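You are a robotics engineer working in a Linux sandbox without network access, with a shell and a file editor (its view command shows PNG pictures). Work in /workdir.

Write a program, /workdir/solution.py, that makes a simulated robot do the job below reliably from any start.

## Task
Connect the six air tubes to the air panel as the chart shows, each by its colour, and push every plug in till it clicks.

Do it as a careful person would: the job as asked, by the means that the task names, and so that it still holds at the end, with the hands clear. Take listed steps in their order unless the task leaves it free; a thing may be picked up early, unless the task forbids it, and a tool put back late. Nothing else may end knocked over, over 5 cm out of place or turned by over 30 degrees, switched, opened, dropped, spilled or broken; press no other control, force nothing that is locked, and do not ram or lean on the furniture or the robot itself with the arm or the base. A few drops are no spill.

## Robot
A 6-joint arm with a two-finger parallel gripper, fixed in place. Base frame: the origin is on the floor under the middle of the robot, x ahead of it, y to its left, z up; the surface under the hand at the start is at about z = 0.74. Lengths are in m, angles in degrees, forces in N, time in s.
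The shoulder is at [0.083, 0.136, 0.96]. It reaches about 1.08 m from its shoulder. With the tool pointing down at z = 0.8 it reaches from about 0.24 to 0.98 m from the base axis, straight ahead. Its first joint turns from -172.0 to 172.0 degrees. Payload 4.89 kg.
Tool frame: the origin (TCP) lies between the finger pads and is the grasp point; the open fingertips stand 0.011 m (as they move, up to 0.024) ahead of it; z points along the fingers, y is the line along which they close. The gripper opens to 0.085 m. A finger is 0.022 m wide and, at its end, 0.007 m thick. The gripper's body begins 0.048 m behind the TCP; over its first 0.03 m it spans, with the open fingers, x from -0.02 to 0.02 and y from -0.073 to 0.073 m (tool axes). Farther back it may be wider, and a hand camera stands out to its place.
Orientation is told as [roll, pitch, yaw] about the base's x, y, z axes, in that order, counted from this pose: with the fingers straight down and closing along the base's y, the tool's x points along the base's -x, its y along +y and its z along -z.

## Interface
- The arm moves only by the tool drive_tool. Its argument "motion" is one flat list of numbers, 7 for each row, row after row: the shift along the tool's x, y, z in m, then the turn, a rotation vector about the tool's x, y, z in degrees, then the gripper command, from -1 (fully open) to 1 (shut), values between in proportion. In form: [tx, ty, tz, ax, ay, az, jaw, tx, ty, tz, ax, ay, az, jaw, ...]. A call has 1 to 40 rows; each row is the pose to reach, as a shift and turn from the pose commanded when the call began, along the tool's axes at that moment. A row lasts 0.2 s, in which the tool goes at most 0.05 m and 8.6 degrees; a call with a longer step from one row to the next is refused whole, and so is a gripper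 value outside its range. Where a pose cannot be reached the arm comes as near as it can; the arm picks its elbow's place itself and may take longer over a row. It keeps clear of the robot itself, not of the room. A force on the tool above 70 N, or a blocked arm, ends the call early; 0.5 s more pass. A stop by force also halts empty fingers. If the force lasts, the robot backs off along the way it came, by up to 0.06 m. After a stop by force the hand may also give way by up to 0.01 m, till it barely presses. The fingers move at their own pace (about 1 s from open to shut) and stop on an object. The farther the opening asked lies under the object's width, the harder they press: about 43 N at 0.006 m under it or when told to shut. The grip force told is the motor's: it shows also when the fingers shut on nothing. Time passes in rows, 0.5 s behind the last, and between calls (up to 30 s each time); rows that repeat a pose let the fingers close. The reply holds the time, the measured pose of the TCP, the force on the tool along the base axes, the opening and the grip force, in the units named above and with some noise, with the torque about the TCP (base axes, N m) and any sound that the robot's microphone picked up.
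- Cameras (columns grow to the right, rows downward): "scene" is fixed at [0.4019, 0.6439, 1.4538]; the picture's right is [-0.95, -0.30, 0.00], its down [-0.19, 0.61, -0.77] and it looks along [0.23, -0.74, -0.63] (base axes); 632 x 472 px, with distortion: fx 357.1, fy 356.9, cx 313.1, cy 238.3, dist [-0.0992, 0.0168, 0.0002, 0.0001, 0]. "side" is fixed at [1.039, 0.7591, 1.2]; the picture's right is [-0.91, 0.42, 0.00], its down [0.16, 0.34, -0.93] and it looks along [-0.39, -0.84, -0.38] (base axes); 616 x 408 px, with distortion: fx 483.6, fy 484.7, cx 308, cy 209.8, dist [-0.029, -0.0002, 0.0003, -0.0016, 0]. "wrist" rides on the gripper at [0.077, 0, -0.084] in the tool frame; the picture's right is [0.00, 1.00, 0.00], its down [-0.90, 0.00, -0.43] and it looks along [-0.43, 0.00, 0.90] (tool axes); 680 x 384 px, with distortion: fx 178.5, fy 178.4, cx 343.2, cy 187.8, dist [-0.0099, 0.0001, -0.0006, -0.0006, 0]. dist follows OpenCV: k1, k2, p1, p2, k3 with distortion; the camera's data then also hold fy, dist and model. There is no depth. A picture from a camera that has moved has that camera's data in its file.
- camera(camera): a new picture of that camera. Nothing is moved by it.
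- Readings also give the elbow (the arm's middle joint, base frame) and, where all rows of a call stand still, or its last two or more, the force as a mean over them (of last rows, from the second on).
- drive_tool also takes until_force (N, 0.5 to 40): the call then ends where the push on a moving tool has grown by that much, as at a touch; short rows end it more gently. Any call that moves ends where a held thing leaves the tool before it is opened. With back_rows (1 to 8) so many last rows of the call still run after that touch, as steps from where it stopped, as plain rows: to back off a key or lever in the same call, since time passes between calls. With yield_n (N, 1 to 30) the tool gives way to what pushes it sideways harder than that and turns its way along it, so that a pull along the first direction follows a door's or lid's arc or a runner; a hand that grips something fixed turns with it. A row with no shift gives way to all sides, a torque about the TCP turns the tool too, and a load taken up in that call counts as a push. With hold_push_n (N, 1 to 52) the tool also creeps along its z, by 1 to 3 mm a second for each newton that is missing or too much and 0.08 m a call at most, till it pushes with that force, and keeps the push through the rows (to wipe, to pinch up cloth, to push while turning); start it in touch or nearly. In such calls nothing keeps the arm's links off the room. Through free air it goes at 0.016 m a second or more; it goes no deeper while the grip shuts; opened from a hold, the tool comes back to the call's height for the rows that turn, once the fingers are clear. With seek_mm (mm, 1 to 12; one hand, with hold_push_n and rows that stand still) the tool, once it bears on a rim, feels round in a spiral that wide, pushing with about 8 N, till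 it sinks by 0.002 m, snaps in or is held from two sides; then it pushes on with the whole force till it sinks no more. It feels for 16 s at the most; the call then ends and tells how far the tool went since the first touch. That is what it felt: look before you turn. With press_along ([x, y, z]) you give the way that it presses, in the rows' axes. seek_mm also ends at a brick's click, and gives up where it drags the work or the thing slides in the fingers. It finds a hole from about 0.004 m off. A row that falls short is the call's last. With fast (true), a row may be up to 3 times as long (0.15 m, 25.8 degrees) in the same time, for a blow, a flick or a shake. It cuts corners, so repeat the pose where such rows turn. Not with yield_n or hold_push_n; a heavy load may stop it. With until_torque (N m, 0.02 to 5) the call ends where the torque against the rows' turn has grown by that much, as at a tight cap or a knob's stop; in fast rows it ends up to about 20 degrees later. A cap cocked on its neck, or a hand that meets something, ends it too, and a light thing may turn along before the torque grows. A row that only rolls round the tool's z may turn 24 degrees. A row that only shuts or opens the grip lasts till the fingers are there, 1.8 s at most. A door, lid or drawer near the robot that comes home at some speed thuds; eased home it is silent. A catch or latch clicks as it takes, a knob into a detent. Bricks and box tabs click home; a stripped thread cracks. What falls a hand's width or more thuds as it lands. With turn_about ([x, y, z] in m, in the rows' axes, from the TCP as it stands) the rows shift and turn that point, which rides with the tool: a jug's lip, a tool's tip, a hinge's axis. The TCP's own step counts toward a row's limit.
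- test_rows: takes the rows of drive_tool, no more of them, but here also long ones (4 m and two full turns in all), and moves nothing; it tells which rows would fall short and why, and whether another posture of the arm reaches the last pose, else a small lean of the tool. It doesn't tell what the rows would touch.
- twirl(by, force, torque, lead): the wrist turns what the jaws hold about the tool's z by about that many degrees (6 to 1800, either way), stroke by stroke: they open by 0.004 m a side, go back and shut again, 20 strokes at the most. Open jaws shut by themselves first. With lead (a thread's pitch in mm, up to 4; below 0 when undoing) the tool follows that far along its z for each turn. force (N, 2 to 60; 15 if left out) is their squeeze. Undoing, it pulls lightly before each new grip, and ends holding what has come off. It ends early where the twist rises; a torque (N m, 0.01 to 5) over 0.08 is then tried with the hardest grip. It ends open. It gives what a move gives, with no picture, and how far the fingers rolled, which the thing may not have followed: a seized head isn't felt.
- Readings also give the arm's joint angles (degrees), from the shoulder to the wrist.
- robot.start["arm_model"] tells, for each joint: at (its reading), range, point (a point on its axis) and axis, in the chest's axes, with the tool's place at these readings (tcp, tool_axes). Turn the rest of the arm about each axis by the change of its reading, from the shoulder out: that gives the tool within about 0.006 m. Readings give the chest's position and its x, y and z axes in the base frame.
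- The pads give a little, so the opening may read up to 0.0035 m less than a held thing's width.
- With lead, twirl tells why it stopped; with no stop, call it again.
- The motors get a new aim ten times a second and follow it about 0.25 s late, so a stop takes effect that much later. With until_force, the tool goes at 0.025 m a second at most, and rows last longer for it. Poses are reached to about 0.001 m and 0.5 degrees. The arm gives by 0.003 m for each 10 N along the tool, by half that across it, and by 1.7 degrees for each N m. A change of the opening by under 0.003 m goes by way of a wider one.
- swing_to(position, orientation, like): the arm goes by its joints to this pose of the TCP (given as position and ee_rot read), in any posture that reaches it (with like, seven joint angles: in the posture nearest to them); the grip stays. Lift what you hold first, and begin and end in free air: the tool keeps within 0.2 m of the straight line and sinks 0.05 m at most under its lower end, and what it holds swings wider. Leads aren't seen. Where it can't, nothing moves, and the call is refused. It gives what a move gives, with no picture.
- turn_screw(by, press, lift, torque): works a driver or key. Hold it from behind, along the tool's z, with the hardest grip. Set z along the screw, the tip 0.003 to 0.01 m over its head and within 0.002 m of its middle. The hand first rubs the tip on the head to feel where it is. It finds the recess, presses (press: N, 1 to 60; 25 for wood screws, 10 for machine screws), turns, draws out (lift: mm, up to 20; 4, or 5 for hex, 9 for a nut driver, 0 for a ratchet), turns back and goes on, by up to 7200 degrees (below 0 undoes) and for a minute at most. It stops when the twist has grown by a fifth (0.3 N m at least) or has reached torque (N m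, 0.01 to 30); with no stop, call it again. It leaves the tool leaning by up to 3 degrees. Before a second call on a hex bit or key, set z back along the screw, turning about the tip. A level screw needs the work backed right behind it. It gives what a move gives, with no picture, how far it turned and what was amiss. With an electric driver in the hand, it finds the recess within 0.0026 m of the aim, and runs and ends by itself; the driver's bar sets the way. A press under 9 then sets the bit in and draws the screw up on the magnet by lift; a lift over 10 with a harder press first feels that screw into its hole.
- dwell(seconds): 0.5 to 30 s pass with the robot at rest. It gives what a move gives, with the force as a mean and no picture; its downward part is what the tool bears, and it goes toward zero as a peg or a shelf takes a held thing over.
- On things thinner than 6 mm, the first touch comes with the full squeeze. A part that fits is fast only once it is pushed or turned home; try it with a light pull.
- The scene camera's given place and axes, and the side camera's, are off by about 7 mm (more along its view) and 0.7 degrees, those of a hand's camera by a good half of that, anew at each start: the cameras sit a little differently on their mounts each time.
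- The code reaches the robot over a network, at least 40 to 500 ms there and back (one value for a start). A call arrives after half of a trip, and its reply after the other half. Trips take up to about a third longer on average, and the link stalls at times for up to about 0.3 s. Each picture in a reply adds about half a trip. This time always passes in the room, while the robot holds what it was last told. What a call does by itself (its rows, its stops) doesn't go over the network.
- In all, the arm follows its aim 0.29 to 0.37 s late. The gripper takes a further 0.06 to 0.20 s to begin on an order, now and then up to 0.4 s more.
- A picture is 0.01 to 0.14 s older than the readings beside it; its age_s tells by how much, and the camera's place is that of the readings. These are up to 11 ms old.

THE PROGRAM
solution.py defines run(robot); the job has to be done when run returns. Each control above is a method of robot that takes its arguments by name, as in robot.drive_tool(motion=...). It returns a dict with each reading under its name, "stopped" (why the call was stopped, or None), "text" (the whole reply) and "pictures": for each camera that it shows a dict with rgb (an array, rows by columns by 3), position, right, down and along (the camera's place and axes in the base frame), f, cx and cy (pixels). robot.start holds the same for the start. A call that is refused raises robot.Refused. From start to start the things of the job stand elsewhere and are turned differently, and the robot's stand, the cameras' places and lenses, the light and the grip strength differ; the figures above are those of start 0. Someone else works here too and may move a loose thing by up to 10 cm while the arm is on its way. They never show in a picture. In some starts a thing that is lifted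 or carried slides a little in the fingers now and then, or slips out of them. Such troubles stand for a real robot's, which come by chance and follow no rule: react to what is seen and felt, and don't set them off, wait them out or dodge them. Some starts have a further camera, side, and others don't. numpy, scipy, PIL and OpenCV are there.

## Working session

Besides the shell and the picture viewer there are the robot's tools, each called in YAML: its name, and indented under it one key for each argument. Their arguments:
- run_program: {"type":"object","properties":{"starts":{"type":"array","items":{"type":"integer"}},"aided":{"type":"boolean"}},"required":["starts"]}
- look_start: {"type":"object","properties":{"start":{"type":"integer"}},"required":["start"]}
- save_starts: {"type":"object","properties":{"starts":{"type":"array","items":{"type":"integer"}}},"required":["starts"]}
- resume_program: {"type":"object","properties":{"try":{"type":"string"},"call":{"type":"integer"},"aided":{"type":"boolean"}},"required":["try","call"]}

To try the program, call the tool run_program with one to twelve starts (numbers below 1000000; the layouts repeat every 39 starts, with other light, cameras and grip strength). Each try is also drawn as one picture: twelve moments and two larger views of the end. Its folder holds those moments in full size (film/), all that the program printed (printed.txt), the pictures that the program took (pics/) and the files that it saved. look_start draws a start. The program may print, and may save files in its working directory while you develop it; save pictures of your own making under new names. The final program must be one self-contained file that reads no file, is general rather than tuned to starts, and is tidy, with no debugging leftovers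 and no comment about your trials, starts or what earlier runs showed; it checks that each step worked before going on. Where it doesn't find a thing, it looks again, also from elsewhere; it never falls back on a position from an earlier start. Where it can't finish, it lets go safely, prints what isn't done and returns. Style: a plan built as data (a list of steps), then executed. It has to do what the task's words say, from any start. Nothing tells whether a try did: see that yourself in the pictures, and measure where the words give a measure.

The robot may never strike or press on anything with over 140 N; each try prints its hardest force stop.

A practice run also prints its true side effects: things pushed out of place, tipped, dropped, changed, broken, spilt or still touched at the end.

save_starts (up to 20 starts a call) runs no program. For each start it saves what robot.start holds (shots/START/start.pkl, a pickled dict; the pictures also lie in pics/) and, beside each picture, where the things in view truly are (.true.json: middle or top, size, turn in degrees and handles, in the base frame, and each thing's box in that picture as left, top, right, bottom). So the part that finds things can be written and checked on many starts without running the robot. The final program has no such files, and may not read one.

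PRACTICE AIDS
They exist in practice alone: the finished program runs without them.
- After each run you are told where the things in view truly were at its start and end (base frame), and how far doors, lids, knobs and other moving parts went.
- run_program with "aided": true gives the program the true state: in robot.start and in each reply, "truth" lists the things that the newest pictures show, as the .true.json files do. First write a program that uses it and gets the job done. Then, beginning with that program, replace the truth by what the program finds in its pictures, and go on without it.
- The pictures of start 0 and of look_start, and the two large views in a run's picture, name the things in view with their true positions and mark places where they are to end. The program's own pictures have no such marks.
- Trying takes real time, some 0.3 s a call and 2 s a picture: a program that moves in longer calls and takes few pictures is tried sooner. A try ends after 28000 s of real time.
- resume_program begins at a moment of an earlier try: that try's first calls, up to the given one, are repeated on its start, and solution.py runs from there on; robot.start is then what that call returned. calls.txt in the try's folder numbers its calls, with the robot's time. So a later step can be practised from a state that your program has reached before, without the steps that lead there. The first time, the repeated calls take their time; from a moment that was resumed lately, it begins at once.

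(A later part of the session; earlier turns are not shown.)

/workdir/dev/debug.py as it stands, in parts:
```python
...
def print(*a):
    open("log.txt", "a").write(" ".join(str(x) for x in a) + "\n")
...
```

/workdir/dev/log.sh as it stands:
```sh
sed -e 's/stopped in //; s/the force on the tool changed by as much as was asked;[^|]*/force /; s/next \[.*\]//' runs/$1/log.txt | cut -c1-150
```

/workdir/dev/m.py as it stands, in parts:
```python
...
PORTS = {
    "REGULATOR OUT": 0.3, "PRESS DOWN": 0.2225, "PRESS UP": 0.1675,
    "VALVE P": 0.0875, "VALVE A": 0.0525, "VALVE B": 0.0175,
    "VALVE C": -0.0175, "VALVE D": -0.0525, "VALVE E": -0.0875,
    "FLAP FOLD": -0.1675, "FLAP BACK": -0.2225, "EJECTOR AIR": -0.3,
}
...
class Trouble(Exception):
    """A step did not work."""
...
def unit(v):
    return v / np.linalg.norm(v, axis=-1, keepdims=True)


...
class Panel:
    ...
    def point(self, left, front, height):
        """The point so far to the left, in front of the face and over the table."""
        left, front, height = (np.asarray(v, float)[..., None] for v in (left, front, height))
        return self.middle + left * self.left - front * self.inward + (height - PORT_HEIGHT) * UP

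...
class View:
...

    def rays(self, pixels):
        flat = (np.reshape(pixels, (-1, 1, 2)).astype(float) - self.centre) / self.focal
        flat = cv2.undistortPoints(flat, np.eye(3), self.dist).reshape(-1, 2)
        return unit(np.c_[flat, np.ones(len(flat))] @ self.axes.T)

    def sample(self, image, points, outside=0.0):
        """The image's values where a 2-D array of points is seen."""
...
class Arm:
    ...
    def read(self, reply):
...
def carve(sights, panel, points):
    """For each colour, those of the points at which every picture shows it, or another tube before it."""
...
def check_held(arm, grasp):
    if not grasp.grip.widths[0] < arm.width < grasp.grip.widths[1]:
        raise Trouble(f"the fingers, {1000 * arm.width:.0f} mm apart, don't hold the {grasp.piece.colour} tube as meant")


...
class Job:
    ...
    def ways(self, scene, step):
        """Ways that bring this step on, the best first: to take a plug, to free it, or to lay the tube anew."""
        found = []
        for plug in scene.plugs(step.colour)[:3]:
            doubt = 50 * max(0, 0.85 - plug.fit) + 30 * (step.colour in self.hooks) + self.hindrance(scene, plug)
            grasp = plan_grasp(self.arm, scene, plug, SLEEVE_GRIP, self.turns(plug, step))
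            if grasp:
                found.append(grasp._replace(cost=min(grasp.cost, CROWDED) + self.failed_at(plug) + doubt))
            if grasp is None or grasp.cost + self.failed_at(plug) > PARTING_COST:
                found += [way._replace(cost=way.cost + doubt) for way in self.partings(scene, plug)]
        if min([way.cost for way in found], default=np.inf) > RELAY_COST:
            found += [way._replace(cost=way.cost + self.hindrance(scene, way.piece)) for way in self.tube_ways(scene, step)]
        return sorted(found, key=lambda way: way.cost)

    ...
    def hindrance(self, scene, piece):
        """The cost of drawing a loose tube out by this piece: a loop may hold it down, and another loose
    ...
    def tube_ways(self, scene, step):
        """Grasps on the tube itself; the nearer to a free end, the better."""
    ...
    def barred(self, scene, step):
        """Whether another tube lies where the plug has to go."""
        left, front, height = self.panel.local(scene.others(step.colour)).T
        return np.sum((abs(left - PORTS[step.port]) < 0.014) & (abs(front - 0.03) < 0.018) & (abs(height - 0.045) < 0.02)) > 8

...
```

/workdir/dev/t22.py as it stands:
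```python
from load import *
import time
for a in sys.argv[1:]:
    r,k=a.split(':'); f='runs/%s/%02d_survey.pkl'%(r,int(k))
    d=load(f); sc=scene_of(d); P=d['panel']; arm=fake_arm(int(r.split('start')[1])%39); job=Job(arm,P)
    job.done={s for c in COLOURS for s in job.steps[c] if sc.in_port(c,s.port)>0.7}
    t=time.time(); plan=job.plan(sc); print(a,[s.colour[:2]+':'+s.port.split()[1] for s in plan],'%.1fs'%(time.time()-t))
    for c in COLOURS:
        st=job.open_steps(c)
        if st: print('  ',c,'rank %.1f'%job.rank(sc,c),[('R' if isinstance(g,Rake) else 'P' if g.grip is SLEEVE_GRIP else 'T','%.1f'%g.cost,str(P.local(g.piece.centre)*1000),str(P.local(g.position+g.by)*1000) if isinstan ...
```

```bash
cd /workdir; cat dev/p2.py; cat dev/mk.py
```

```text
# ---------------------------------------------------------------- seeing the tubes

COLOURS = list(CHART)
TUBE_RADIUS, SLEEVE_RADIUS, TIP_END = 0.003, 0.007, 0.025
SEATED = 0.013  # from the panel's face to the middle of a seated plug's sleeve
LOOK_OPENING = 0.024
# What the hand camera sees of the gripper: the fingers and the body, in tool axes, one side of each.
GRIPPER_OUTLINES = [[(0.013, 0.022, 0.027), (0.013, 0.026, -0.02), (-0.013, 0.024, 0.027)],
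                    [(0.016, 0.03, -0.012), (0.021, 0.062, -0.05), (0.02, 0.07, -0.075)]]
# How well a plug in plain view fits the pattern; black and white stand out less from the table.
CLEAR_FIT = {"black": 0.75, "white": 0.72, "blue": 0.87, "red": 0.87, "green": 0.87, "yellow": 0.87}

# A plug or a stretch of tube: its middle, the way to the tip and how well it fits the pictures.
Piece = namedtuple("Piece", "colour centre axis fit")


def frame_of(piece):
    """Level axes, as rows: the way that this piece points, its left and up."""
    return np.array([heading(yaw_of(piece.axis)), heading(yaw_of(piece.axis) + 90), UP])


def ramp(value, low, high):
    return np.clip((value - low) / (high - low), 0, 1)


def disc(size):
    return cv2.getStructuringElement(cv2.MORPH_ELLIPSE, (int(size) | 1,) * 2)


class Sight:
    """A hand camera's picture as maps (0 to 255): how much each pixel is of each tube's colour."""

    def __init__(self, view, panel, tool_position, tool_axes_now):
        self.view, self.panel, self.layers = view, panel, {}
        raw = view.rgb.astype(np.float32)
        self.open = np.full(raw.shape[:2], 255, np.uint8)
        for outline in GRIPPER_OUTLINES:
            corners = np.r_[outline, np.multiply(outline, (1, -1, 1))] @ tool_axes_now.T + tool_position
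            cv2.fillConvexPoly(self.open, cv2.convexHull(view.project(corners).astype(np.int32)), 0)
        self.open = np.minimum.accumulate(self.open)
        left, front = np.meshgrid(np.arange(-0.4, 0.4, 0.005), np.arange(0.02, 0.23, 0.005))
        table = view.sample(np.dstack([view.rgb, self.open]), panel.point(left, front, 0)).reshape(-1, 4)
        table = table[table[:, 3] == 255, :3]
        table = np.median(table if len(table) > 50 else raw.reshape(-1, 3), axis=0).astype(np.float32) + 1
        r, g, b = cv2.split(raw / table)
        most, least = np.maximum(np.maximum(r, g), b), np.minimum(np.minimum(r, g), b)
        sleeve = min(2 * SLEEVE_RADIUS * view.focal[0] / max(view.origin[2] - panel.table_z, 0.05), 20)
        ground = cv2.medianBlur(np.uint8(np.clip(g, 0.3, 2.0) * 100), int(4 * sleeve) | 1).astype(np.float32) / 100
        light = np.minimum(ground, cv2.morphologyEx(most, cv2.MORPH_CLOSE, disc(2.4 * sleeve))) + 0.02
        dim = np.maximum(np.minimum(cv2.dilate(ground, disc(3 * sleeve)), 1.08), ground)
        dim = np.maximum(dim, cv2.morphologyEx(least, cv2.MORPH_OPEN, disc(2.4 * sleeve)))
        ceiling = 255 / table.max()
        full = np.maximum(np.minimum(1.45 * dim, ceiling), dim + 0.1)
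        matt = cv2.morphologyEx(most, cv2.MORPH_OPEN, disc(0.4 * sleeve))
        maps = {
            "red": ramp((r - np.maximum(g, b)) / (most + 0.3), 0.12, 0.38),
            "green": ramp((g - np.maximum(r, b)) / (most + 0.3), 0.06, 0.24),
            "blue": ramp(np.minimum(b - r, 4 * (b - g)) / (most + 0.3), 0.15, 0.45),
            "yellow": ramp(np.minimum(np.minimum(r, g) - b, 3 * (g - 0.55 * r)) / (most + 0.3), 0.12, 0.36),
            "white": ramp((least - dim) / (full - dim), 0.1, 0.7) * ramp(least / (most + 0.01), 0.7, 0.82),
            "black": ramp(matt / light, 0.75, 0.45) * ramp(most - least, 0.3, 0.15),
        }
        self.maps = np.dstack([np.uint8(maps[colour] * self.open) for colour in COLOURS])
        # Where the table is burnt out, a white tube may lie unseen, but no other.
        self.glare = self.open * ((least > ceiling - 0.06) & (maps["white"] < 0.4))
        self.empty = np.uint8((self.maps.max(-1) < 64) & (self.open > self.glare))

    def layer(self, colour):
        """This colour's map, that of what may cover it, and where the gripper hides nothing."""
        if colour not in self.layers:
            k = COLOURS.index(colour)
            cover = np.maximum(np.delete(self.maps, k, -1).max(-1), self.glare * (colour == "white"))
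            self.layers[colour] = np.dstack([self.maps[..., k], cover, self.open])
        return self.layers[colour]

    def overlooks(self, point):
        """Whether the camera has the table, or the shade below its edge, behind this point."""
        return self.panel.local(point)[1] < TABLE_DEPTH or self.panel.local(self.view.origin)[1] > 0.2


def plug_pattern():
    """Spots on and round a plug's outline: along, across (mm), the radius that lengthens them
    in a slanting view, and a weight that is positive where the plug's colour has to be."""
    spots = [(s, t, 0, 1.0) for s in (-10, -3.5, 3.5, 10) for t in (-6, -4, 0, 4, 6)]
    spots += [(s, t, 0, -1.0) for s in (-10, -3.5, 3.5, 10) for t in (-10, -8, 8, 10)]
    for end in (-1, 1):
        spots += [(12 * end, t, 5.4 * end, 1.0) for t in (-4.5, 4.5)]
        spots += [(s * end, t, 5.4 * end, -1.0) for s in (14, 16) for t in (-4.5, 4.5)]
    spots += [(s, 0, 7, -1.0) for s in (16, 21)] + [(s, 0, 3, -2.0) for s in (30, 35, 40)] + [(-16, 0, -6, -1.0)]
    spots += [(-s, t, -5, 1.2) for s in (22, 27, 32) for t in (-1.5, 1.5)]
    spots += [(-s, t, -5, -0.7) for s in (22, 27, 32) for t in (-6, 6)]
    along, across, bulge, weight = np.array(spots, np.float32).T
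    weight = np.where(weight > 0, weight / weight[weight > 0].sum(), weight / -weight[weight < 0].sum())
    return along / 1000, across / 1000, bulge / 1000, weight


PLUG_PATTERN = plug_pattern()


def best_sights(sights, point, count=6):
    """The nearest sights that show this point."""
    showing = [sight for sight in sights if sight.overlooks(point) and sight.view.pick(sight.open, point[None])[0]]
    return sorted(showing, key=lambda sight: np.linalg.norm(sight.view.origin - point))[:count]


def plug_fit(sights, colour, centres, axes):
    """How well plugs at these places fit the pictures (about 1 for a clear plug, 0 for nothing there)."""
    along, across, bulge, weight = PLUG_PATTERN
    centres, axes = centres.astype(np.float32), axes.astype(np.float32)
    total, trust, count = (np.zeros(len(centres)) for _ in range(3))
    for sight in sights:
        ray = centres - sight.view.origin.astype(np.float32)
        distance = np.linalg.norm(ray, axis=1)
        side = np.cross(axes, ray / distance[:, None])
        sine = np.maximum(np.linalg.norm(side, axis=1), 0.2)
        stretch = along + bulge * np.sqrt(np.maximum(1 / sine ** 2 - 1, 0))[:, None]
        points = centres[:, None] + stretch[..., None] * axes[:, None]
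        points += across[:, None] * (side / sine[:, None])[:, None]
        own, other, seen = np.moveaxis(sight.view.sample(sight.layer(colour), points) / np.float32(255), -1, 0)
        own = own + 0.35 * other * (1 - own) * (weight > 0)
        visible = ramp(seen.mean(1), 0.85, 1.0) * ramp(sine, 0.35, 0.55)
        share = visible * (sine / distance) ** 2
        total, trust, count = total + share * (own @ weight), trust + share, count + visible
    return total / (trust + 1e-9) * ramp(count, 0, 1.5) / CLEAR_FIT[colour]


def unlikely(panel, centres, axes):
    """What to take off the fit of these plugs: a little if they don't lie flat, much if they cut into the table."""
    afloat = np.hypot((centres[:, 2] - panel.table_z - SLEEVE_RADIUS) / 0.006, axes[:, 2] / 0.25)
    sunk = 0.0
    for along, radius in ((TIP_END, 0.003), (0.013, SLEEVE_RADIUS), (-0.013, SLEEVE_RADIUS), (-0.03, TUBE_RADIUS)):
        _, front, height = panel.local(centres + along * axes).T
        sunk = np.maximum(sunk, (radius - height) * (front < TABLE_DEPTH - 0.006))
    return 0.02 * np.minimum(afloat, 1) + 0.4 * ramp(sunk, 0.0015, 0.012)


def refine_plug(sights, panel, plug, reach=0.004, swing=0.25):
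    """The best fitting plug near this one."""
    random = np.random.default_rng(0)
    centre, axis = plug.centre, plug.axis
    sights = best_sights(sights, centre)
    for scale in 0.72 ** np.arange(9):
        centres = centre + reach * scale * random.normal(size=(160, 3))
        axes = unit(axis + swing * scale * random.normal(size=(160, 3)))
        centres[0], axes[0] = centre, axis
        value = plug_fit(sights, plug.colour, centres, axes) - unlikely(panel, centres, axes)
        best = np.argsort(-value)[:10]
        centre, axis = centres[best].mean(0), unit(axes[best].mean(0))
    return Piece(plug.colour, centre, axis, plug_fit(sights, plug.colour, centre[None], axis[None])[0])


def carve(sights, panel, points):
    """For each colour, those of the points at which every picture shows it, or another tube before it."""
    middle = points.mean(0)
    sights = sorted((sight for sight in sights if sight.overlooks(middle)),
                    key=lambda sight: np.linalg.norm(sight.view.origin - middle))
    for sight in sights:
        points = points[sight.view.pick(sight.empty, points) == 0]
    count, glare, votes = np.zeros(len(points)), np.zeros(len(points)), np.zeros((len(points), len(COLOURS)))
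    for sight in sights:
        count += sight.view.pick(sight.open, points) > 0
        glare += sight.view.pick(sight.glare, points) > 0
        votes += sight.view.pick(sight.maps, points) > 100
    needed = np.maximum(3, (count - glare) * (0.6 + 0.2 * ramp(points[:, 2] - panel.table_z, 0.02, 0.05)))
    return [points[(own >= needed) & ((glare == 0) | (colour == "white"))] for colour, own in zip(COLOURS, votes.T)]


def supported(panel, cloud, gap):
    """The cloud without specks and without the parts that rest on nothing."""
    if not len(cloud):
        return cloud
    tree = cKDTree(cloud)
    _, part = connected_components(tree.sparse_distance_matrix(tree, gap, output_type="coo_matrix"))
    left, front, height = panel.local(cloud).T
    in_line = (abs(height - PORT_HEIGHT) < 0.004) & (abs(left[:, None] - ROW).min(1) < 0.004)
    on_table = (height < 0.018) & (front < TABLE_DEPTH - 0.008)
    resting = np.bincount(part, on_table | (in_line & (abs(front - 0.04) < 0.008))) > 0
    return cloud[(resting & (np.bincount(part) >= 12))[part]]


def spread_spots(cloud, spacing, most):
    """The points of a cloud that have most others round them, apart from each other."""
    if not len(cloud):
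        return []
    crowd = cKDTree(cloud).query_ball_point(cloud, SLEEVE_RADIUS + 0.001, return_length=True)
    spots = []
    while crowd.max() > 0 and len(spots) < most:
        spots.append(cloud[crowd.argmax()])
        crowd[np.linalg.norm(cloud - spots[-1], axis=1) < spacing] = 0
    return spots


class Scene:
    """The tubes as a set of pictures shows them: a cloud of lattice points for each colour."""

    def __init__(self, sights, panel, lefts, fronts, cell, whole):
        self.sights, self.panel, self.voxel, self.found = sights, panel, 1.25 * cell ** 3, {}
        lefts, fronts = np.arange(*lefts, cell), np.arange(max(fronts[0], 0.006), fronts[1], cell)
        zones = [(fronts[fronts < TABLE_DEPTH], np.arange(0.001, 0.08, 1.25 * cell)),
                 (fronts[fronts >= TABLE_DEPTH], np.arange(-0.075, 0.05, 1.25 * cell))]
        blocks = [carve(sights, panel, panel.point(*np.meshgrid(lefts[first:first + 25], *zone)).reshape(-1, 3).astype(np.float32))
                  for zone in zones if len(zone[0]) for first in range(0, len(lefts), 25)]
        clouds = [np.concatenate(parts).astype(float) for parts in zip(*blocks)]
        self.clouds = {colour: supported(panel, cloud, 0.009) if whole else cloud
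                       for colour, cloud in zip(COLOURS, clouds)}

    def others(self, colour):
        """All other tubes; the dark side of the table top, which looks like a black one, is left out."""
        clouds = dict(self.clouds)
        _, front, height = self.panel.local(clouds["black"]).T
        clouds["black"] = clouds["black"][(abs(front - TABLE_DEPTH - 0.004) > 0.012) | (height > 0.016)]
        return np.concatenate([cloud for name, cloud in clouds.items() if name != colour])

    def plugs(self, colour):
        """The plugs of this colour that aren't in a port, the best seen first."""
        if colour not in self.found:
            yaw, pitch = np.radians(np.mgrid[0:360:12, -54:55:18].reshape(2, -1))
            axes = np.tile(np.c_[np.cos(yaw) * np.cos(pitch), np.sin(yaw) * np.cos(pitch), np.sin(pitch)], (3, 1))
            slides = np.repeat([-0.005, 0, 0.005], len(yaw))[:, None] * axes
            guesses = []
            for spot in spread_spots(self.clouds[colour], 0.02, 12):
                value = plug_fit(best_sights(self.sights, spot, 4), colour, spot + slides, axes)
                value -= 0.05 * abs(axes[:, 2]) + 0.5 * unlikely(self.panel, spot + slides, axes)
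                best = value.argmax()
                guesses.append(Piece(colour, spot + slides[best], axes[best], value[best]))
            guesses = sorted((guess for guess in guesses if not self.at_port(guess)), key=lambda guess: -guess.fit)
            found = [refine_plug(self.sights, self.panel, guess) for guess in guesses[:4] if guess.fit > 0.35]
            self.found[colour] = plugs = []
            for plug in sorted(found, key=lambda plug: -plug.fit):
                apart = all(np.linalg.norm(plug.centre - other.centre) > 0.03 for other in plugs)
                if plug.fit > 0.6 and apart and not self.at_port(plug):
                    plugs.append(plug)
        return self.found[colour]

    def at_port(self, plug):
        left, front, height = self.panel.local(plug.centre)
        return front < 0.012 or (front < 0.03 and 0.022 < height < 0.07 and abs(ROW - left).min() < 0.015)

    def stretches(self, colour):
        """Short straight stretches of this tube; their axes point either way along it."""
        cloud, found = self.clouds[colour], []
        for spot in spread_spots(cloud, 0.012, 60):
            near = cloud[np.linalg.norm((cloud - spot) * (1, 1, 0.7), axis=1) < 0.018]
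            if len(near) >= 12:
                sizes, axes = np.linalg.eigh(np.cov((near * (1, 1, 0.5)).T))
                if sizes[2] > max(5 * sizes[1], 0.008 ** 2):
                    found.append(Piece(colour, near.mean(0), unit(axes[:, 2] * (1, 1, 2)), 1.0))
        return found

    @cached_property
    def levels(self):
        """Each tube's height at the points of its cloud; nan where that is too thin to tell."""
        return {colour: np.array([cloud[column, 2].mean() if len(column) >= 8 else np.nan
                                  for column in cKDTree(cloud[:, :2]).query_ball_point(cloud[:, :2], 0.005)])
                for colour, cloud in self.clouds.items() if len(cloud)}

    def lying_on(self, lower, upper, by=0.003):
        """The points of the upper tube that lie over the lower one, higher by so much at least."""
        below, above = self.clouds[lower], self.clouds[upper]
        if not (len(below) and len(above)):
            return above[:0]
        gap, nearest = cKDTree(below[:, :2]).query(above[:, :2])
        rise = self.levels[upper] - self.levels[lower][nearest]
        return above[(gap < 0.006) & (rise > by)]

    def room_ahead(self, piece):
        """How far this piece can go the way it points before it meets a tube that lies higher."""
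        ahead, aside, over = frame_of(piece) @ (self.others(piece.colour) - piece.centre).T
        return ahead[(ahead > 0) & (abs(aside) < 0.02) & (over > 0.01)].min(initial=1.0)

    def in_port(self, colour, port):
        """How surely (0 to 1) a tube of this colour comes about straight out of this port."""
        front = np.r_[0.01:0.024:0.003, 0.036:0.056:0.003]
        aside, up = np.array(list(product((-0.06, 0, 0.06), (-0.003, 0, 0.004)))).T[..., None]
        points = self.panel.point(PORTS[port] + aside * front, front, PORT_HEIGHT + up)
        shown = []
        for sight in best_sights(self.sights, points[4, 0]):
            own, _, seen = np.moveaxis(sight.view.sample(sight.layer(colour), points), -1, 0)
            if seen.min() == 255:
                shown.append(ramp(own / 255, 0.1, 0.5).mean(1).max())
        return float(np.mean(shown)) if shown else 0.5


def sight_from(arm, panel, position, angles):
    view = arm.look_from(position, angles)
    return Sight(view, panel, arm.position, arm.axes)


def survey(arm, panel, shift):
    """The whole table before the panel, from a row of places at its edge and one over the ports;
    `shift` moves the two rows against each other."""
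    stations = [(left, 0.2, 0.185, -4, 0) for left in np.linspace(0.38, -0.42, 5) + shift]
    stations += [(left, 0.03, 0.166, 0, -90) for left in np.linspace(-0.45, 0.35, 5) - shift]
    here = panel.local(arm.position)[0]
    first = int(np.argmin([abs(left - here) for left, *_ in stations[:5]]))
    arm.opening = LOOK_OPENING
    sights = [sight_from(arm, panel, panel.point(left, front, height), (0, pitch, panel.yaw + turn))
              for left, front, height, pitch, turn in stations[first:] + stations[:first]]
    return Scene(sights, panel, (-0.6, 0.5), (0.0, 0.38), 0.0025, whole=True)


def inspect(arm, panel, spot, turn):
    """What lies round this spot, from four near places with the tool turned so far from facing the panel."""
    left, front, height = panel.local(spot)
    yaw = panel.yaw + (turn if front < TABLE_DEPTH - 0.02 else 0)
    arm.opening, sights = LOOK_OPENING, []
    for along, across in ((-0.02, 0.085), (0.11, 0.0), (-0.02, -0.085), (-0.005, 0.0)):
        place = panel.local(spot + along * heading(yaw) + across * heading(yaw + 90))
        place = panel.point(place[0], max(place[1], 0.025), max(0.115 if front < TABLE_DEPTH else 0.09, height + 0.075))
        sights.append(sight_from(arm, panel, place, (0, 0, yaw)))
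    return Scene(sights, panel, (left - 0.05, left + 0.05), (front - 0.05, front + 0.05), 0.0015, whole=False)
import sys
s=''.join(open('dev/%s.py'%p).read() for p in ('p1','p2','p3'))
open('dev/m.py','w').write(s)
if len(sys.argv)>1: open('solution.py','w').write(s+''.join(open('dev/%s.py'%p).read() for p in sys.argv[1:] if p!='final'))
```

```bash
cd /workdir; python3 dev/mk.py; awk 'length>120 {print FILENAME": "FNR": "length}' dev/p1.py dev/p2.py dev/p3.py; cat > dev/lint.py <<'E'
import ast,sys,collections
src=open(sys.argv[1]).read(); t=ast.parse(src)
loads=collections.Counter(); 
for n in ast.walk(t):
    if isinstance(n,ast.Name) and isinstance(n.ctx,ast.Load): loads[n.id]+=1
    if isinstance(n,ast.Attribute) and isinstance(n.ctx,ast.Load): loads['.'+n.attr]+=1
for n in t.body:
    names=[]
    if isinstance(n,(ast.FunctionDef,ast.ClassDef)): names=[n.name]
    if isinstance(n,ast.Assign): names=[x.id for tt in n.targets for x in ast.walk(tt) if isinstance(x,ast.Name)]
    if isinstance(n,(ast.Import,ast.ImportFrom)): names=[a.asname or a.name for a in n.names]
    for x in names:
        if not loads[x]: print('unused global',x)
    if isinstance(n,ast.ClassDef):
        for m in n.body:
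            if isinstance(m,ast.FunctionDef) and not loads['.'+m.name] and m.name!='__init__': print('unused method',m.name)
for n in ast.walk(t):
    if isinstance(n,ast.Attribute) and isinstance(n.ctx,ast.Store) and not loads['.'+n.attr]: print('unused attr',n.attr)
    if isinstance(n,ast.FunctionDef):
        l={x.id for x in ast.walk(n) if isinstance(x,ast.Name) and isinstance(x.ctx,ast.Load)}
        s={x.id for x in ast.walk(n) if isinstance(x,ast.Name) and isinstance(x.ctx,ast.Store)}|{a.arg for a in n.args.args}
        for x in s-l-{'_','self'}: print('unused local',n.name,x)
E
python3 dev/lint.py dev/m.py; cat dev/debug.py
```

```text
dev/p2.py: 203: 131
dev/p3.py: 141: 121
dev/p3.py: 408: 124
dev/p3.py: 476: 126
unused method rays
unused global run


import pickle, time, builtins, traceback
np.set_printoptions(precision=1, suppress=True, linewidth=200)
_count, _rb, _ctx = [0], [None], {}
def print(*a):
    open("log.txt", "a").write(" ".join(str(x) for x in a) + "\n")
def dump(kind, scene, arm, spot=None):
    _count[0] += 1
    pics = [dict(s.view.picture, rgb=cv2.imencode(".png", s.view.rgb)[1]) for s in scene.sights]
    pickle.dump(dict(kind=kind, pics=pics, middle=scene.panel.middle, yaw=scene.panel.yaw, mount=arm.mount, spot=spot),
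                open("%02d_%s.pkl" % (_count[0], kind), "wb"))
class _Counted:
    def __init__(self, robot):
        self._robot, self.calls = robot, 0
    def __getattr__(self, name):
        thing = getattr(self._robot, name)
        if name in ("start", "Refused"):
            return thing
        def call(**k):
            self.calls += 1
            r = thing(**k)
            st = r.get("stopped") or ""
            who = [f.name for f in traceback.extract_stack()[-7:-1] if f.name not in ("drive", "follow", "move", "shift", "call", "w")][-2:]
            if (st and "it sank" not in st) or (r.get("heard") and r["heard"] != "snap"):
                P = _ctx.get("panel")
                print("     ! call", self.calls, who, st[:75], "| heard", r.get("heard"), "F", np.array(r.get("force", [0])), P and "position" in r and P.local(np.array(r["position"])) * 1000)
            return r
        return call
def _wrap(name, after, owner=None):
    space = globals()
    f = getattr(owner, name) if owner else space[name]
    def w(*a, **k):
        r = f(*a, **k)
        after(r, *a, **k)
        return r
    setattr(owner, name, w) if owner else space.__setitem__(name, w)
def _mm(P, p): return P.local(p) * 1000
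def _survey(r, arm, panel, shift):
    _ctx["panel"] = panel; dump("survey", r, arm)
_wrap("survey", _survey)
_wrap("inspect", lambda r, arm, panel, spot, turn: dump("near", r, arm, spot))
_wrap("plan", lambda r, job, scene: r and print("%02d" % _count[0], r[0].colour, r[0].port, "call", _rb[0].calls, "next", [s.colour for s in r[1:] if s == job.steps[s.colour][1] and s.colour != r[0].colour], "doubted" * (r[0] in job.doubted)), Job)
_pick = pick
def pick(arm, panel, g):
    print("   pick", "plug" if g.grip is SLEEVE_GRIP else "TUBE", _mm(panel, g.piece.centre), "fit %.2f turn %.0f pitch %.1f cost %.1f" % (g.piece.fit, g.turn, -np.degrees(np.arcsin(g.piece.axis[2])), g.cost), "rp", g.angles[:2], "open %.1f" % (g.opening * 1000), g.hold * 1000)
    r = _pick(arm, panel, g)
    if np.linalg.norm(r.hold - g.hold) > 0.0025 or not 0.013 < arm.width < 0.0146: print("   hold", r.hold * 1000, "width %.1f" % (arm.width * 1000))
    _ctx["grasp"] = r
    return r
_wrap("take_at_port", lambda r, *a: (_ctx.__setitem__("grasp", r), print("   regrip")))
_wrap("push", lambda r, arm, panel: print("   push", r, (lambda p: (p - (ROW[abs(ROW - p[0]).argmin()], 0, PORT_HEIGHT)) * 1000)(held_place(arm, panel, _ctx["grasp"])), "roll %.0f w %.1f" % (arm.angles[0], arm.width * 1000)))
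_wrap("rake", lambda r, arm, g: print("   RAKE", _mm(_ctx["panel"], g.position), "to", _mm(_ctx["panel"], g.position + g.by), "cost %.1f" % g.cost))
_wrap("note_hook", lambda r, job, *a: print("   hooks", job.hooks), Job)
_wrap("set_down", lambda r, arm, panel, g: print("   set down", held_place(arm, panel, g) * 1000))
_run = run
def run(robot):
    t = time.time()
    _rb[0] = _Counted(robot)
    try:
        _run(_rb[0])
    except Exception:
        print(traceback.format_exc()); raise
    L = open("log.txt").read().splitlines()
    builtins.print(L[-1], "rounds", sum(l[:2].isdigit() for l in L), "%.0f s" % (time.time() - t))
```

```bash
cd /workdir; sh dev/log.sh runs/043_start351 | sed -n 1,200p | grep -n -A14 -E "^(14|15) " | cut -c1-190 | head -50; sed -n 318,326p runs/043_start351/calls.txt | cut -c1-200
```

```text
318 668.0 s drive_tool
319 670.7 s drive_tool
320 672.0 s drive_tool
321 673.4 s drive_tool
322 674.7 s drive_tool
323 678.4 s drive_tool
324 678.4 s camera
325 680.6 s drive_tool
326 680.7 s camerased: can't read runs/runs/043_start351/log.txt: No such file or directory
```

```bash
cd /workdir; python3 - <<'E'
import re
def sub(f,a,b):
    s=open(f).read(); assert s.count(a)==1,(f,a,s.count(a)); open(f,'w').write(s.replace(a,b))
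sub('dev/p1.py','''    def rays(self, pixels):
        flat = (np.reshape(pixels, (-1, 1, 2)).astype(float) - self.centre) / self.focal
        flat = cv2.undistortPoints(flat, np.eye(3), self.dist).reshape(-1, 2)
        return unit(np.c_[flat, np.ones(len(flat))] @ self.axes.T)

''','')
sub('dev/p2.py','''        blocks = [carve(sights, panel, panel.point(*np.meshgrid(lefts[first:first + 25], *zone)).reshape(-1, 3).astype(np.float32))
                  for zone in zones if len(zone[0]) for first in range(0, len(lefts), 25)]
''','''        lattices = (panel.point(*np.meshgrid(lefts[first:first + 25], *zone))
                    for zone in zones if len(zone[0]) for first in range(0, len(lefts), 25))
        blocks = [carve(sights, panel, lattice.reshape(-1, 3).astype(np.float32)) for lattice in lattices]
''')
sub('dev/p3.py','''        raise Trouble(f"the fingers, {1000 * arm.width:.0f} mm apart, don't hold the {grasp.piece.colour} tube as meant")''',
'''        raise Trouble(f"the fingers, {1000 * arm.width:.0f} mm apart, don't hold the {grasp.piece.colour} tube")''')
sub('dev/p3.py','''            found += [way._replace(cost=way.cost + self.hindrance(scene, way.piece)) for way in self.tube_ways(scene, step)]''',
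'''            found += [way._replace(cost=way.cost + self.hindrance(scene, way.piece))
                      for way in self.tube_ways(scene, step)]''')
sub('dev/p3.py','''        return np.sum((abs(left - PORTS[step.port]) < 0.014) & (abs(front - 0.03) < 0.018) & (abs(height - 0.045) < 0.02)) > 8''',
'''        before = (abs(left - PORTS[step.port]) < 0.014) & (abs(front - 0.03) < 0.018) & (abs(height - 0.045) < 0.02)
        return before.sum() > 8''')
E
python3 dev/mk.py debug; awk 'length>120 {print FILENAME": "FNR": "length}' dev/p1.py dev/p2.py dev/p3.py; python3 dev/lint.py dev/m.py; python3 dev/t22.py runs/043_start366:1 2>&1 | tail -12; python3 -c "print([(n,n%39) for n in (391,392,393,396,397,398,400,401)])"
```

```text
unused global run
Traceback (most recent call last):
  File "/workdir/dev/t22.py", line 5, in <module>
    d=load(f); sc=scene_of(d); P=d['panel']; arm=fake_arm(int(r.split('start')[1])%39); job=Job(arm,P)
  File "/workdir/dev/load.py", line 5, in load
    d=pickle.load(open(f,'rb'))
                  ~~~~^^^^^^^^
FileNotFoundError: [Errno 2] No such file or directory: 'runs/runs/043_start366/01_survey.pkl'
[(391, 1), (392, 2), (393, 3), (396, 6), (397, 7), (398, 8), (400, 10), (401, 11)]
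```

```bash
cd /workdir; python3 dev/t22.py 043_start366:1 2>&1 | tail -12 | cut -c1-200; sh dev/log.sh 043_start351 | grep -A9 -E "^(14|15) " | cut -c1-190 | head -30
```

```text
043_start366:1 ['re:FOLD', 're:E', 'bl:OUT', 'bl:P', 'wh:A', 'wh:UP', 'bl:DOWN', 'bl:B', 'ye:D', 'ye:AIR', 'gr:BACK', 'gr:C'] 3.0s
   black rank -4.7 [('P', '6.4', '[-172.3  244.9    6.2]', (-95, '[ 0.  -3.6]', '[-5.   0.  17.6]')), ('P', '10.2', '[263.7 215.1   5.7]', (87, '[0. 0.]', '[-5.   0.  17.5]'))]
   blue rank 7.4 [('P', '7.4', '[238.3  69.5   6.5]', (100, '[0. 0.]', '[-5.   0.  17.5]')), ('P', '117.8', '[-185.3   73.     6.2]', (-104, '[10.  0.]', '[-5.  0. 20.]'))]
   white rank -2.5 [('P', '27.1', '[-214.3   61.9    8.5]', (-95, '[ 0.  -5.3]', '[-1.   0.  17.5]')), ('T', '74.9', '[ 3.  26.6 40.5]', (70, '[  0.  -12.2]', '[ 0.  0. 14.]'))]
   red rank -15.9 [('P', '7.8', '[ 61.2 270.5   6.8]', (-126, '[0.  2.6]', '[-5.   0.  17.5]')), ('P', '38.2', '[125.8 190.2   7.6]', (44, '[14.  0.]', '[-1.   0.  20.7]'))]
   green rank 23.6 [('P', '7.4', '[-164.   156.1    6.1]', (-96, '[-10.   0.]', '[-5.  0. 20.]')), ('P', '40.0', '[263.5 117.3   6.4]', (82, '[0. 0.]', '[-5.   0.  17.5]'))]
   yellow rank 19.9 [('P', '35.3', '[-294.6  153.8    5.9]', (-84, '[0. 0.]', '[-5.   0.  17.5]')), ('T', '46.9', '[-24.7 176.1   2.8]', (86, '[0. 0.]', '[ 0.   0.  20.9]'))]
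14 blue VALVE B call 313  
   pick TUBE [-45.2 126.   31.2] fit 1.00 turn -62 pitch 8.6 cost 14.6 rp [0.  8.6] open 20.0 [ 0.  0. 14.]
   hold [-0.1  0.  14.9] width 4.6
   set down [ 25.3 157.3  11.1]
     ! call 323 ['sight_from', 'look_from']  | heard thud F [-0.5 -0.1 -0.1] [-20.5 200.2 184.4]
15 blue VALVE B call 342  
   pick plug [-89.3 225.6   8.8] fit 0.95 turn -94 pitch -2.5 cost 8.5 rp [-18.   -2.5] open 22.0 [-5.   0.  21.2]
     ! call 355 ['connect', 'carry'] row 17: the held thing left the tool; the commanded pose is now  | heard None F [ 0.8 -0.7 -0.5] [-15.1 114.8  96
VALVE B: the fingers, 0 mm apart, don't hold the blue tube as meant
17 blue VALVE B call 378  
   pick plug [-36.6 128.4  17.8] fit 1.01 turn -47 pitch -7.7 cost 1.2 rp [ 0.  -7.7] open 22.0 [-5.   0.  17.5]
   push True [ 0.2 12.   0.9] roll -0 w 13.7
19 black REGULATOR OUT call 418  
   pick plug [-109.2  242.5    5.8] fit 1.02 turn -94 pitch -1.1 cost 0.0 rp [0. 0.] open 22.0 [-5.   0.  17.5]
   push True [ 0.2 11.6  0.3] roll 8 w 13.8
```

run_program:
  starts: [391,392,393,396,397,398,400,401]

```text
start 391: the program ran to its end; ended at 1355 s after 655 calls; force stops 0; side effects: none; picture: runs/044_start391/film.png
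truly, at the start (base frame, m): black air tube middle [0.718, 0.049, 0.749]; black plug middle [0.909, 0.159, 0.747], turned 124.0 degrees; black plug middle [0.519, -0.049, 0.747], turned -68.0 degrees; blue air tube middle [0.583, -0.138, 0.743]; blue plug middle [0.739, 0.013, 0.747], turned -45.0 degrees; blue plug middle [0.426, -0.289, 0.747], turned -47.0 degrees; white air tube middle [0.628, -0.198, 0.744]; white plug middle [0.755, -0.081, 0.747], turned 137.0 degrees; white plug middle [0.501, -0.315, 0.747], turned -55.0 degrees; red air tube middle [0.748, -0.104, 0.744]; red plug middle [0.842, 0.02, 0.747], turned 146.0 degrees; red plug middle [0.654, -0.226, 0.747], turned -39.0 degrees; green air tube middle [0.677, -0.094, 0.743]; green plug middle [0.823, 0.067, 0.747], turned -44.0 degrees; green plug middle [0.534, -0.259, 0.747], turned 140.0 degrees; yellow air tube middle [0.567, -0.109, 0.743]
truly, at the end (base frame, m): black air tube middle [0.752, -0.002, 0.767]; black plug middle [0.755, -0.15, 0.776], turned 44.0 degrees; black plug middle [0.905, 0.0, 0.776], turned 45.0 degrees; blue air tube middle [0.7, -0.055, 0.771]; blue plug middle [0.705, -0.2, 0.776], turned -143.0 degrees; blue plug middle [0.85, -0.055, 0.776], turned 31.0 degrees; white air tube middle [0.71, -0.067, 0.772]; white plug middle [0.73, -0.175, 0.776], turned 47.0 degrees; white plug middle [0.811, -0.093, 0.776], turned 36.0 degrees; red air tube middle [0.541, -0.246, 0.771]; red plug middle [0.574, -0.331, 0.776], turned 46.0 degrees; red plug middle [0.631, -0.273, 0.776], turned 40.0 degrees; green air tube middle [0.537, -0.219, 0.768]; green plug middle [0.536, -0.369, 0.776], turned 51.0 degrees; green plug middle [0.68, -0.225, 0.776], turned 46.0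 degrees; yellow air tube middle [0.486, -0.26, 0.763]
All twelve plugs clicked in. rounds 15 1549 s

start 392: the program ran to its end; ended at 1331 s after 558 calls; force stops 0; side effects: none; picture: runs/044_start392/film.png
truly, at the start (base frame, m): black air tube middle [0.665, -0.019, 0.743]; black plug middle [0.829, 0.129, 0.747], turned -54.0 degrees; black plug middle [0.501, -0.168, 0.747], turned 133.0 degrees; blue air tube middle [0.661, -0.22, 0.749]; blue plug middle [0.842, -0.098, 0.747], turned 126.0 degrees; blue plug middle [0.48, -0.341, 0.747], turned -58.0 degrees; white air tube middle [0.631, -0.311, 0.746]; white plug middle [0.769, -0.207, 0.747], turned -53.0 degrees; white plug middle [0.488, -0.407, 0.747], turned 124.0 degrees; red air tube middle [0.677, -0.203, 0.753]; red plug middle [0.761, -0.073, 0.748], turned -78.0 degrees; red plug middle [0.597, -0.336, 0.758], turned 173.0 degrees; green air tube middle [0.702, -0.188, 0.743]; green plug middle [0.817, -0.003, 0.747], turned -30.0 degrees; green plug middle [0.586, -0.373, 0.747], turned 113.0 degrees; yellow air tube middle [0.555, -0.156, 0.743]
truly, at the end (base frame, m): black air tube middle [0.757, -0.067, 0.771]; black plug middle [0.905, -0.071, 0.776], turned 50.0 degrees; black plug middle [0.755, -0.221, 0.776], turned 44.0 degrees; blue air tube middle [0.705, -0.121, 0.771]; blue plug middle [0.85, -0.126, 0.776], turned -134.0 degrees; blue plug middle [0.705, -0.27, 0.776], turned 46.0 degrees; white air tube middle [0.71, -0.138, 0.77]; white plug middle [0.811, -0.164, 0.776], turned -138.0 degrees; white plug middle [0.73, -0.246, 0.776], turned -135.0 degrees; red air tube middle [0.539, -0.318, 0.772]; red plug middle [0.574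, -0.401, 0.776], turned 45.0 degrees; red plug middle [0.631, -0.345, 0.776], turned 45.0 degrees; green air tube middle [0.538, -0.29, 0.761]; green plug middle [0.68, -0.295, 0.776], turned 43.0 degrees; green plug middle [0.535, -0.44, 0.776], turned -161.0 degrees; yellow air tube middle [0.486, -0.331, 0.764]
All twelve plugs clicked in. rounds 12 1448 s

start 393: the program ran to its end; ended at 1470 s after 636 calls; force stops 0; side effects: none; picture: runs/044_start393/film.png
truly, at the start (base frame, m): black air tube middle [0.565, -0.438, 0.746]; black plug middle [0.77, -0.521, 0.747], turned 71.0 degrees; black plug middle [0.355, -0.369, 0.747], turned -107.0 degrees; blue air tube middle [0.47, -0.571, 0.743]; blue plug middle [0.687, -0.563, 0.747], turned -89.0 degrees; blue plug middle [0.252, -0.576, 0.747], turned -93.0 degrees; white air tube middle [0.317, -0.54, 0.744]; white plug middle [0.49, -0.546, 0.747], turned 91.0 degrees; white plug middle [0.146, -0.522, 0.747], turned -98.0 degrees; red air tube middle [0.479, -0.501, 0.744]; red plug middle [0.634, -0.499, 0.747], turned 93.0 degrees; red plug middle [0.324, -0.502, 0.747], turned -91.0 degrees; green air tube middle [0.528, -0.456, 0.743]; green plug middle [0.745, -0.453, 0.747], turned 93.0 degrees; green plug middle [0.31, -0.458, 0.747], turned 92.0 degrees; yellow air tube middle [0.451, -0.419, 0.748]
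truly, at the end (base frame, m): black air tube middle [0.637, -0.483, 0.769]; black plug middle [0.74, -0.59, 0.776], turned 1.0 degrees; black plug middle [0.527, -0.59, 0.776], turned 1.0 degrees; blue air tube middle [0.557, -0.484, 0.766]; blue plug middle [0.662, -0.59, 0.776], turned 0.0 degrees; blue plug middle [0.458, -0.59, 0.776], turned 180.0 degrees; white air tube middle [0.554, -0.501, 0.767]; white plug middle [0.607, -0.59, 0.776], turned -115.0 degrees; white plug middle [0.492, -0.59, 0.776], turned 168.0 degrees; red air tube middle [0.307, -0.507, 0.772]; red plug middle [0.353, -0.59, 0.776], turned 138.0 degrees; red plug middle [0.272, -0.59, 0.776], turned -98.0 degrees; green air tube middle [0.325, -0.484, 0.768]; green plug middle [0.422, -0.59, 0.776], turned 17.0 degrees; green plug middle [0.218, -0.59, 0.776], turned -13.0 degrees; yellow air tube middle [0.269, -0.479, 0.766]
All twelve plugs clicked in. rounds 12 1543 s

start 396: the program ran to its end; ended at 1381 s after 650 calls; force stops 0; side effects: none; picture: runs/044_start396/film.png
truly, at the start (base frame, m): black air tube middle [0.521, -0.072, 0.743]; black plug middle [0.666, 0.095, 0.747], turned -42.0 degrees; black plug middle [0.377, -0.24, 0.747], turned 140.0 degrees; blue air tube middle [0.542, -0.222, 0.749]; blue plug middle [0.68, -0.054, 0.747], turned 143.0 degrees; blue plug middle [0.404, -0.39, 0.747], turned -41.0 degrees; white air tube middle [0.628, -0.222, 0.744]; white plug middle [0.749, -0.1, 0.747], turned 136.0 degrees; white plug middle [0.508, -0.346, 0.747], turned -45.0 degrees; red air tube middle [0.735, -0.005, 0.747]; red plug middle [0.887, 0.025, 0.747], turned -82.0 degrees; red plug middle [0.581, -0.014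, 0.749], turned 87.0 degrees; green air tube middle [0.707, -0.087, 0.743]; green plug middle [0.856, 0.071, 0.747], turned -46.0 degrees; green plug middle [0.562, -0.249, 0.747], turned -47.0 degrees; yellow air tube middle [0.647, -0.113, 0.746]
truly, at the end (base frame, m): black air tube middle [0.757, 0.003, 0.768]; black plug middle [0.905, 0.0, 0.776], turned 60.0 degrees; black plug middle [0.754, -0.15, 0.776], turned -131.0 degrees; blue air tube middle [0.705, -0.05, 0.774]; blue plug middle [0.705, -0.2, 0.776], turned 44.0 degrees; blue plug middle [0.85, -0.055, 0.776], turned 44.0 degrees; white air tube middle [0.71, -0.067, 0.768]; white plug middle [0.73, -0.175, 0.776], turned 49.0 degrees; white plug middle [0.811, -0.093, 0.776], turned 41.0 degrees; red air tube middle [0.541, -0.247, 0.77]; red plug middle [0.631, -0.273, 0.776], turned -140.0 degrees; red plug middle [0.574, -0.331, 0.776], turned -136.0 degrees; green air tube middle [0.537, -0.219, 0.769]; green plug middle [0.536, -0.369, 0.776], turned 54.0 degrees; green plug middle [0.68, -0.225, 0.776], turned 31.0 degrees; yellow air tube middle [0.489, -0.257, 0.766]
All twelve plugs clicked in. rounds 15 1478 s

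start 397: the program ran to its end; ended at 1492 s after 657 calls; force stops 0; side effects: none; picture: runs/044_start397/film.png
truly, at the start (base frame, m): black air tube middle [0.548, 0.072, 0.748]; black plug middle [0.727, 0.202, 0.747], turned -54.0 degrees; black plug middle [0.362, -0.047, 0.747], turned 123.0 degrees; blue air tube middle [0.556, -0.106, 0.746]; blue plug middle [0.725, 0.03, 0.747], turned 148.0 degrees; blue plug middle [0.383, -0.238, 0.747], turned -54.0 degrees; white air tube middle [0.563, -0.118, 0.748]; white plug middle [0.672, 0.016, 0.747], turned 142.0 degrees; white plug middle [0.459, -0.255, 0.747], turned -38.0 degrees; red air tube middle [0.694, 0.047, 0.744]; red plug middle [0.81, 0.15, 0.747], turned 133.0 degrees; red plug middle [0.574, -0.051, 0.747], turned -53.0 degrees; green air tube middle [0.51, 0.025, 0.743]; green plug middle [0.61, 0.218, 0.747], turned 3.0 degrees; green plug middle [0.404, -0.165, 0.747], turned 149.0 degrees; yellow air tube middle [0.662, -0.034, 0.745]
truly, at the end (base frame, m): black air tube middle [0.715, 0.102, 0.77]; black plug middle [0.719, -0.044, 0.776], turned -136.0 degrees; black plug middle [0.869, 0.106, 0.776], turned -127.0 degrees; blue air tube middle [0.67, 0.056, 0.775]; blue plug middle [0.67, -0.094, 0.776], turned 47.0 degrees; blue plug middle [0.815, 0.051, 0.776], turned 52.0 degrees; white air tube middle [0.669, 0.034, 0.776]; white plug middle [0.776, 0.013, 0.776], turned -135.0 degrees; white plug middle [0.695, -0.069, 0.776], turned -134.0 degrees; red air tube middle [0.505, -0.141, 0.771]; red plug middle [0.539, -0.225, 0.776], turned -136.0 degrees; red plug middle [0.596, -0.168, 0.776], turned 39.0 degrees; green air tube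 middle [0.502, -0.113, 0.765]; green plug middle [0.5, -0.263, 0.776], turned -137.0 degrees; green plug middle [0.645, -0.118, 0.775], turned -144.0 degrees; yellow air tube middle [0.451, -0.154, 0.761]
All twelve plugs clicked in. rounds 15 1654 s

start 398: the program ran to its end; ended at 2052 s after 789 calls; force stops 0; side effects: none; picture: runs/044_start398/film.png
truly, at the start (base frame, m): black air tube middle [0.664, 0.14, 0.745]; black plug middle [0.806, 0.31, 0.747], turned 140.0 degrees; black plug middle [0.525, -0.032, 0.748], turned -62.0 degrees; blue air tube middle [0.652, -0.065, 0.743]; blue plug middle [0.826, 0.065, 0.747], turned -53.0 degrees; blue plug middle [0.477, -0.195, 0.747], turned -53.0 degrees; white air tube middle [0.657, -0.128, 0.744]; white plug middle [0.781, -0.008, 0.747], turned 133.0 degrees; white plug middle [0.541, -0.256, 0.747], turned -41.0 degrees; red air tube middle [0.759, -0.023, 0.748]; red plug middle [0.884, 0.068, 0.747], turned 126.0 degrees; red plug middle [0.641, -0.123, 0.747], turned -50.0 degrees; green air tube middle [0.781, 0.087, 0.743]; green plug middle [0.959, 0.213, 0.747], turned -59.0 degrees; green plug middle [0.607, -0.044, 0.747], turned 131.0 degrees; yellow air tube middle [0.529, -0.009, 0.743]
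truly, at the end (base frame, m): black air tube middle [0.782, 0.088, 0.77]; black plug middle [0.94, 0.106, 0.776], turned 44.0 degrees; black plug middle [0.789, -0.044, 0.776], turned 49.0 degrees; blue air tube middle [0.738, 0.053, 0.773]; blue plug middle [0.886, 0.052, 0.776], turned 42.0 degrees; blue plug middle [0.741, -0.093, 0.776], turned 40.0 degrees; white air tube middle [0.746, 0.038, 0.766]; white plug middle [0.847, 0.013, 0.776], turned 44.0 degrees; white plug middle [0.765, -0.069, 0.776], turned 48.0 degrees; red air tube middle [0.583, -0.134, 0.779]; red plug middle [0.667, -0.168, 0.776], turned 44.0 degrees; red plug middle [0.609, -0.224, 0.776], turned 47.0 degrees; green air tube middle [0.583, -0.109, 0.776]; green plug middle [0.571, -0.262, 0.776], turned -129.0 degrees; green plug middle [0.716, -0.118, 0.776], turned -138.0 degrees; yellow air tube middle [0.523, -0.154, 0.761]
All twelve plugs clicked in. rounds 19 1922 s

start 400: the program ran to its end; ended at 1570 s after 634 calls; force stops 0; side effects: none; picture: runs/044_start400/film.png
truly, at the start (base frame, m): black air tube middle [0.809, 0.122, 0.746]; black plug middle [0.989, 0.25, 0.747], turned -51.0 degrees; black plug middle [0.614, 0.021, 0.746], turned 123.0 degrees; blue air tube middle [0.657, -0.213, 0.746]; blue plug middle [0.839, -0.095, 0.748], turned -84.0 degrees; blue plug middle [0.499, -0.359, 0.747], turned 141.0 degrees; white air tube middle [0.776, -0.119, 0.744]; white plug middle [0.91, -0.011, 0.747], turned 130.0 degrees; white plug middle [0.642, -0.228, 0.747], turned -51.0 degrees; red air tube middle [0.893, 0.028, 0.744]; red plug middle [1.005, 0.135, 0.747], turned 137.0 degrees; red plug middle [0.773, -0.07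, 0.747], turned -53.0 degrees; green air tube middle [0.756, -0.042, 0.743]; green plug middle [0.929, 0.09, 0.747], turned -55.0 degrees; green plug middle [0.589, -0.181, 0.747], turned -49.0 degrees; yellow air tube middle [0.678, -0.044, 0.743]
truly, at the end (base frame, m): black air tube middle [0.898, 0.075, 0.767]; black plug middle [1.046, 0.071, 0.776], turned -148.0 degrees; black plug middle [0.896, -0.079, 0.776], turned -134.0 degrees; blue air tube middle [0.842, 0.016, 0.764]; blue plug middle [0.846, -0.129, 0.776], turned 40.0 degrees; blue plug middle [0.992, 0.016, 0.776], turned -135.0 degrees; white air tube middle [0.852, 0.003, 0.772]; white plug middle [0.953, -0.023, 0.776], turned 176.0 degrees; white plug middle [0.871, -0.105, 0.776], turned -115.0 degrees; red air tube middle [0.681, -0.176, 0.77]; red plug middle [0.715, -0.26, 0.776], turned 46.0 degrees; red plug middle [0.772, -0.203, 0.776], turned 40.0 degrees; green air tube middle [0.679, -0.148, 0.766]; green plug middle [0.822, -0.154, 0.776], turned 41.0 degrees; green plug middle [0.677, -0.299, 0.776], turned -140.0 degrees; yellow air tube middle [0.628, -0.19, 0.762]
All twelve plugs clicked in. rounds 14 1618 s

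start 401: the program ran to its end; ended at 1278 s after 584 calls; force stops 0; side effects: none; picture: runs/044_start401/film.png
truly, at the start (base frame, m): black air tube middle [0.696, 0.009, 0.743]; black plug middle [0.848, 0.169, 0.747], turned -46.0 degrees; black plug middle [0.546, -0.154, 0.747], turned 138.0 degrees; blue air tube middle [0.648, -0.216, 0.743]; blue plug middle [0.828, -0.095, 0.747], turned 138.0 degrees; blue plug middle [0.454, -0.312, 0.747], turned -69.0 degrees; white air tube middle [0.628, -0.277, 0.744]; white plug middle [0.763, -0.17, 0.747], turned 145.0 degrees; white plug middle [0.494, -0.386, 0.747], turned 130.0 degrees; red air tube middle [0.777, -0.071, 0.744]; red plug middle [0.879, 0.046, 0.747], turned 139.0 degrees; red plug middle [0.675, -0.187, 0.747], turned -41.0 degrees; green air tube middle [0.679, -0.138, 0.747]; green plug middle [0.767, 0.061, 0.747], turned -34.0 degrees; green plug middle [0.587, -0.335, 0.747], turned 153.0 degrees; yellow air tube middle [0.566, -0.166, 0.743]
truly, at the end (base frame, m): black air tube middle [0.792, -0.032, 0.771]; black plug middle [0.94, -0.036, 0.776], turned -155.0 degrees; black plug middle [0.79, -0.186, 0.776], turned -129.0 degrees; blue air tube middle [0.736, -0.09, 0.767]; blue plug middle [0.74, -0.235, 0.776], turned 51.0 degrees; blue plug middle [0.885, -0.09, 0.776], turned -68.0 degrees; white air tube middle [0.746, -0.103, 0.769]; white plug middle [0.847, -0.129, 0.776], turned -139.0 degrees; white plug middle [0.765, -0.211, 0.776], turned -135.0 degrees; red air tube middle [0.575, -0.283, 0.773]; red plug middle [0.609, -0.366, 0.776], turned 176.0 degrees; red plug middle [0.667, -0.309, 0.776], turned 42.0 degrees;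 green air tube middle [0.573, -0.254, 0.764]; green plug middle [0.571, -0.405, 0.776], turned 39.0 degrees; green plug middle [0.716, -0.26, 0.776], turned -136.0 degrees; yellow air tube middle [0.522, -0.295, 0.766]
All twelve plugs clicked in. rounds 13 1346 s
```

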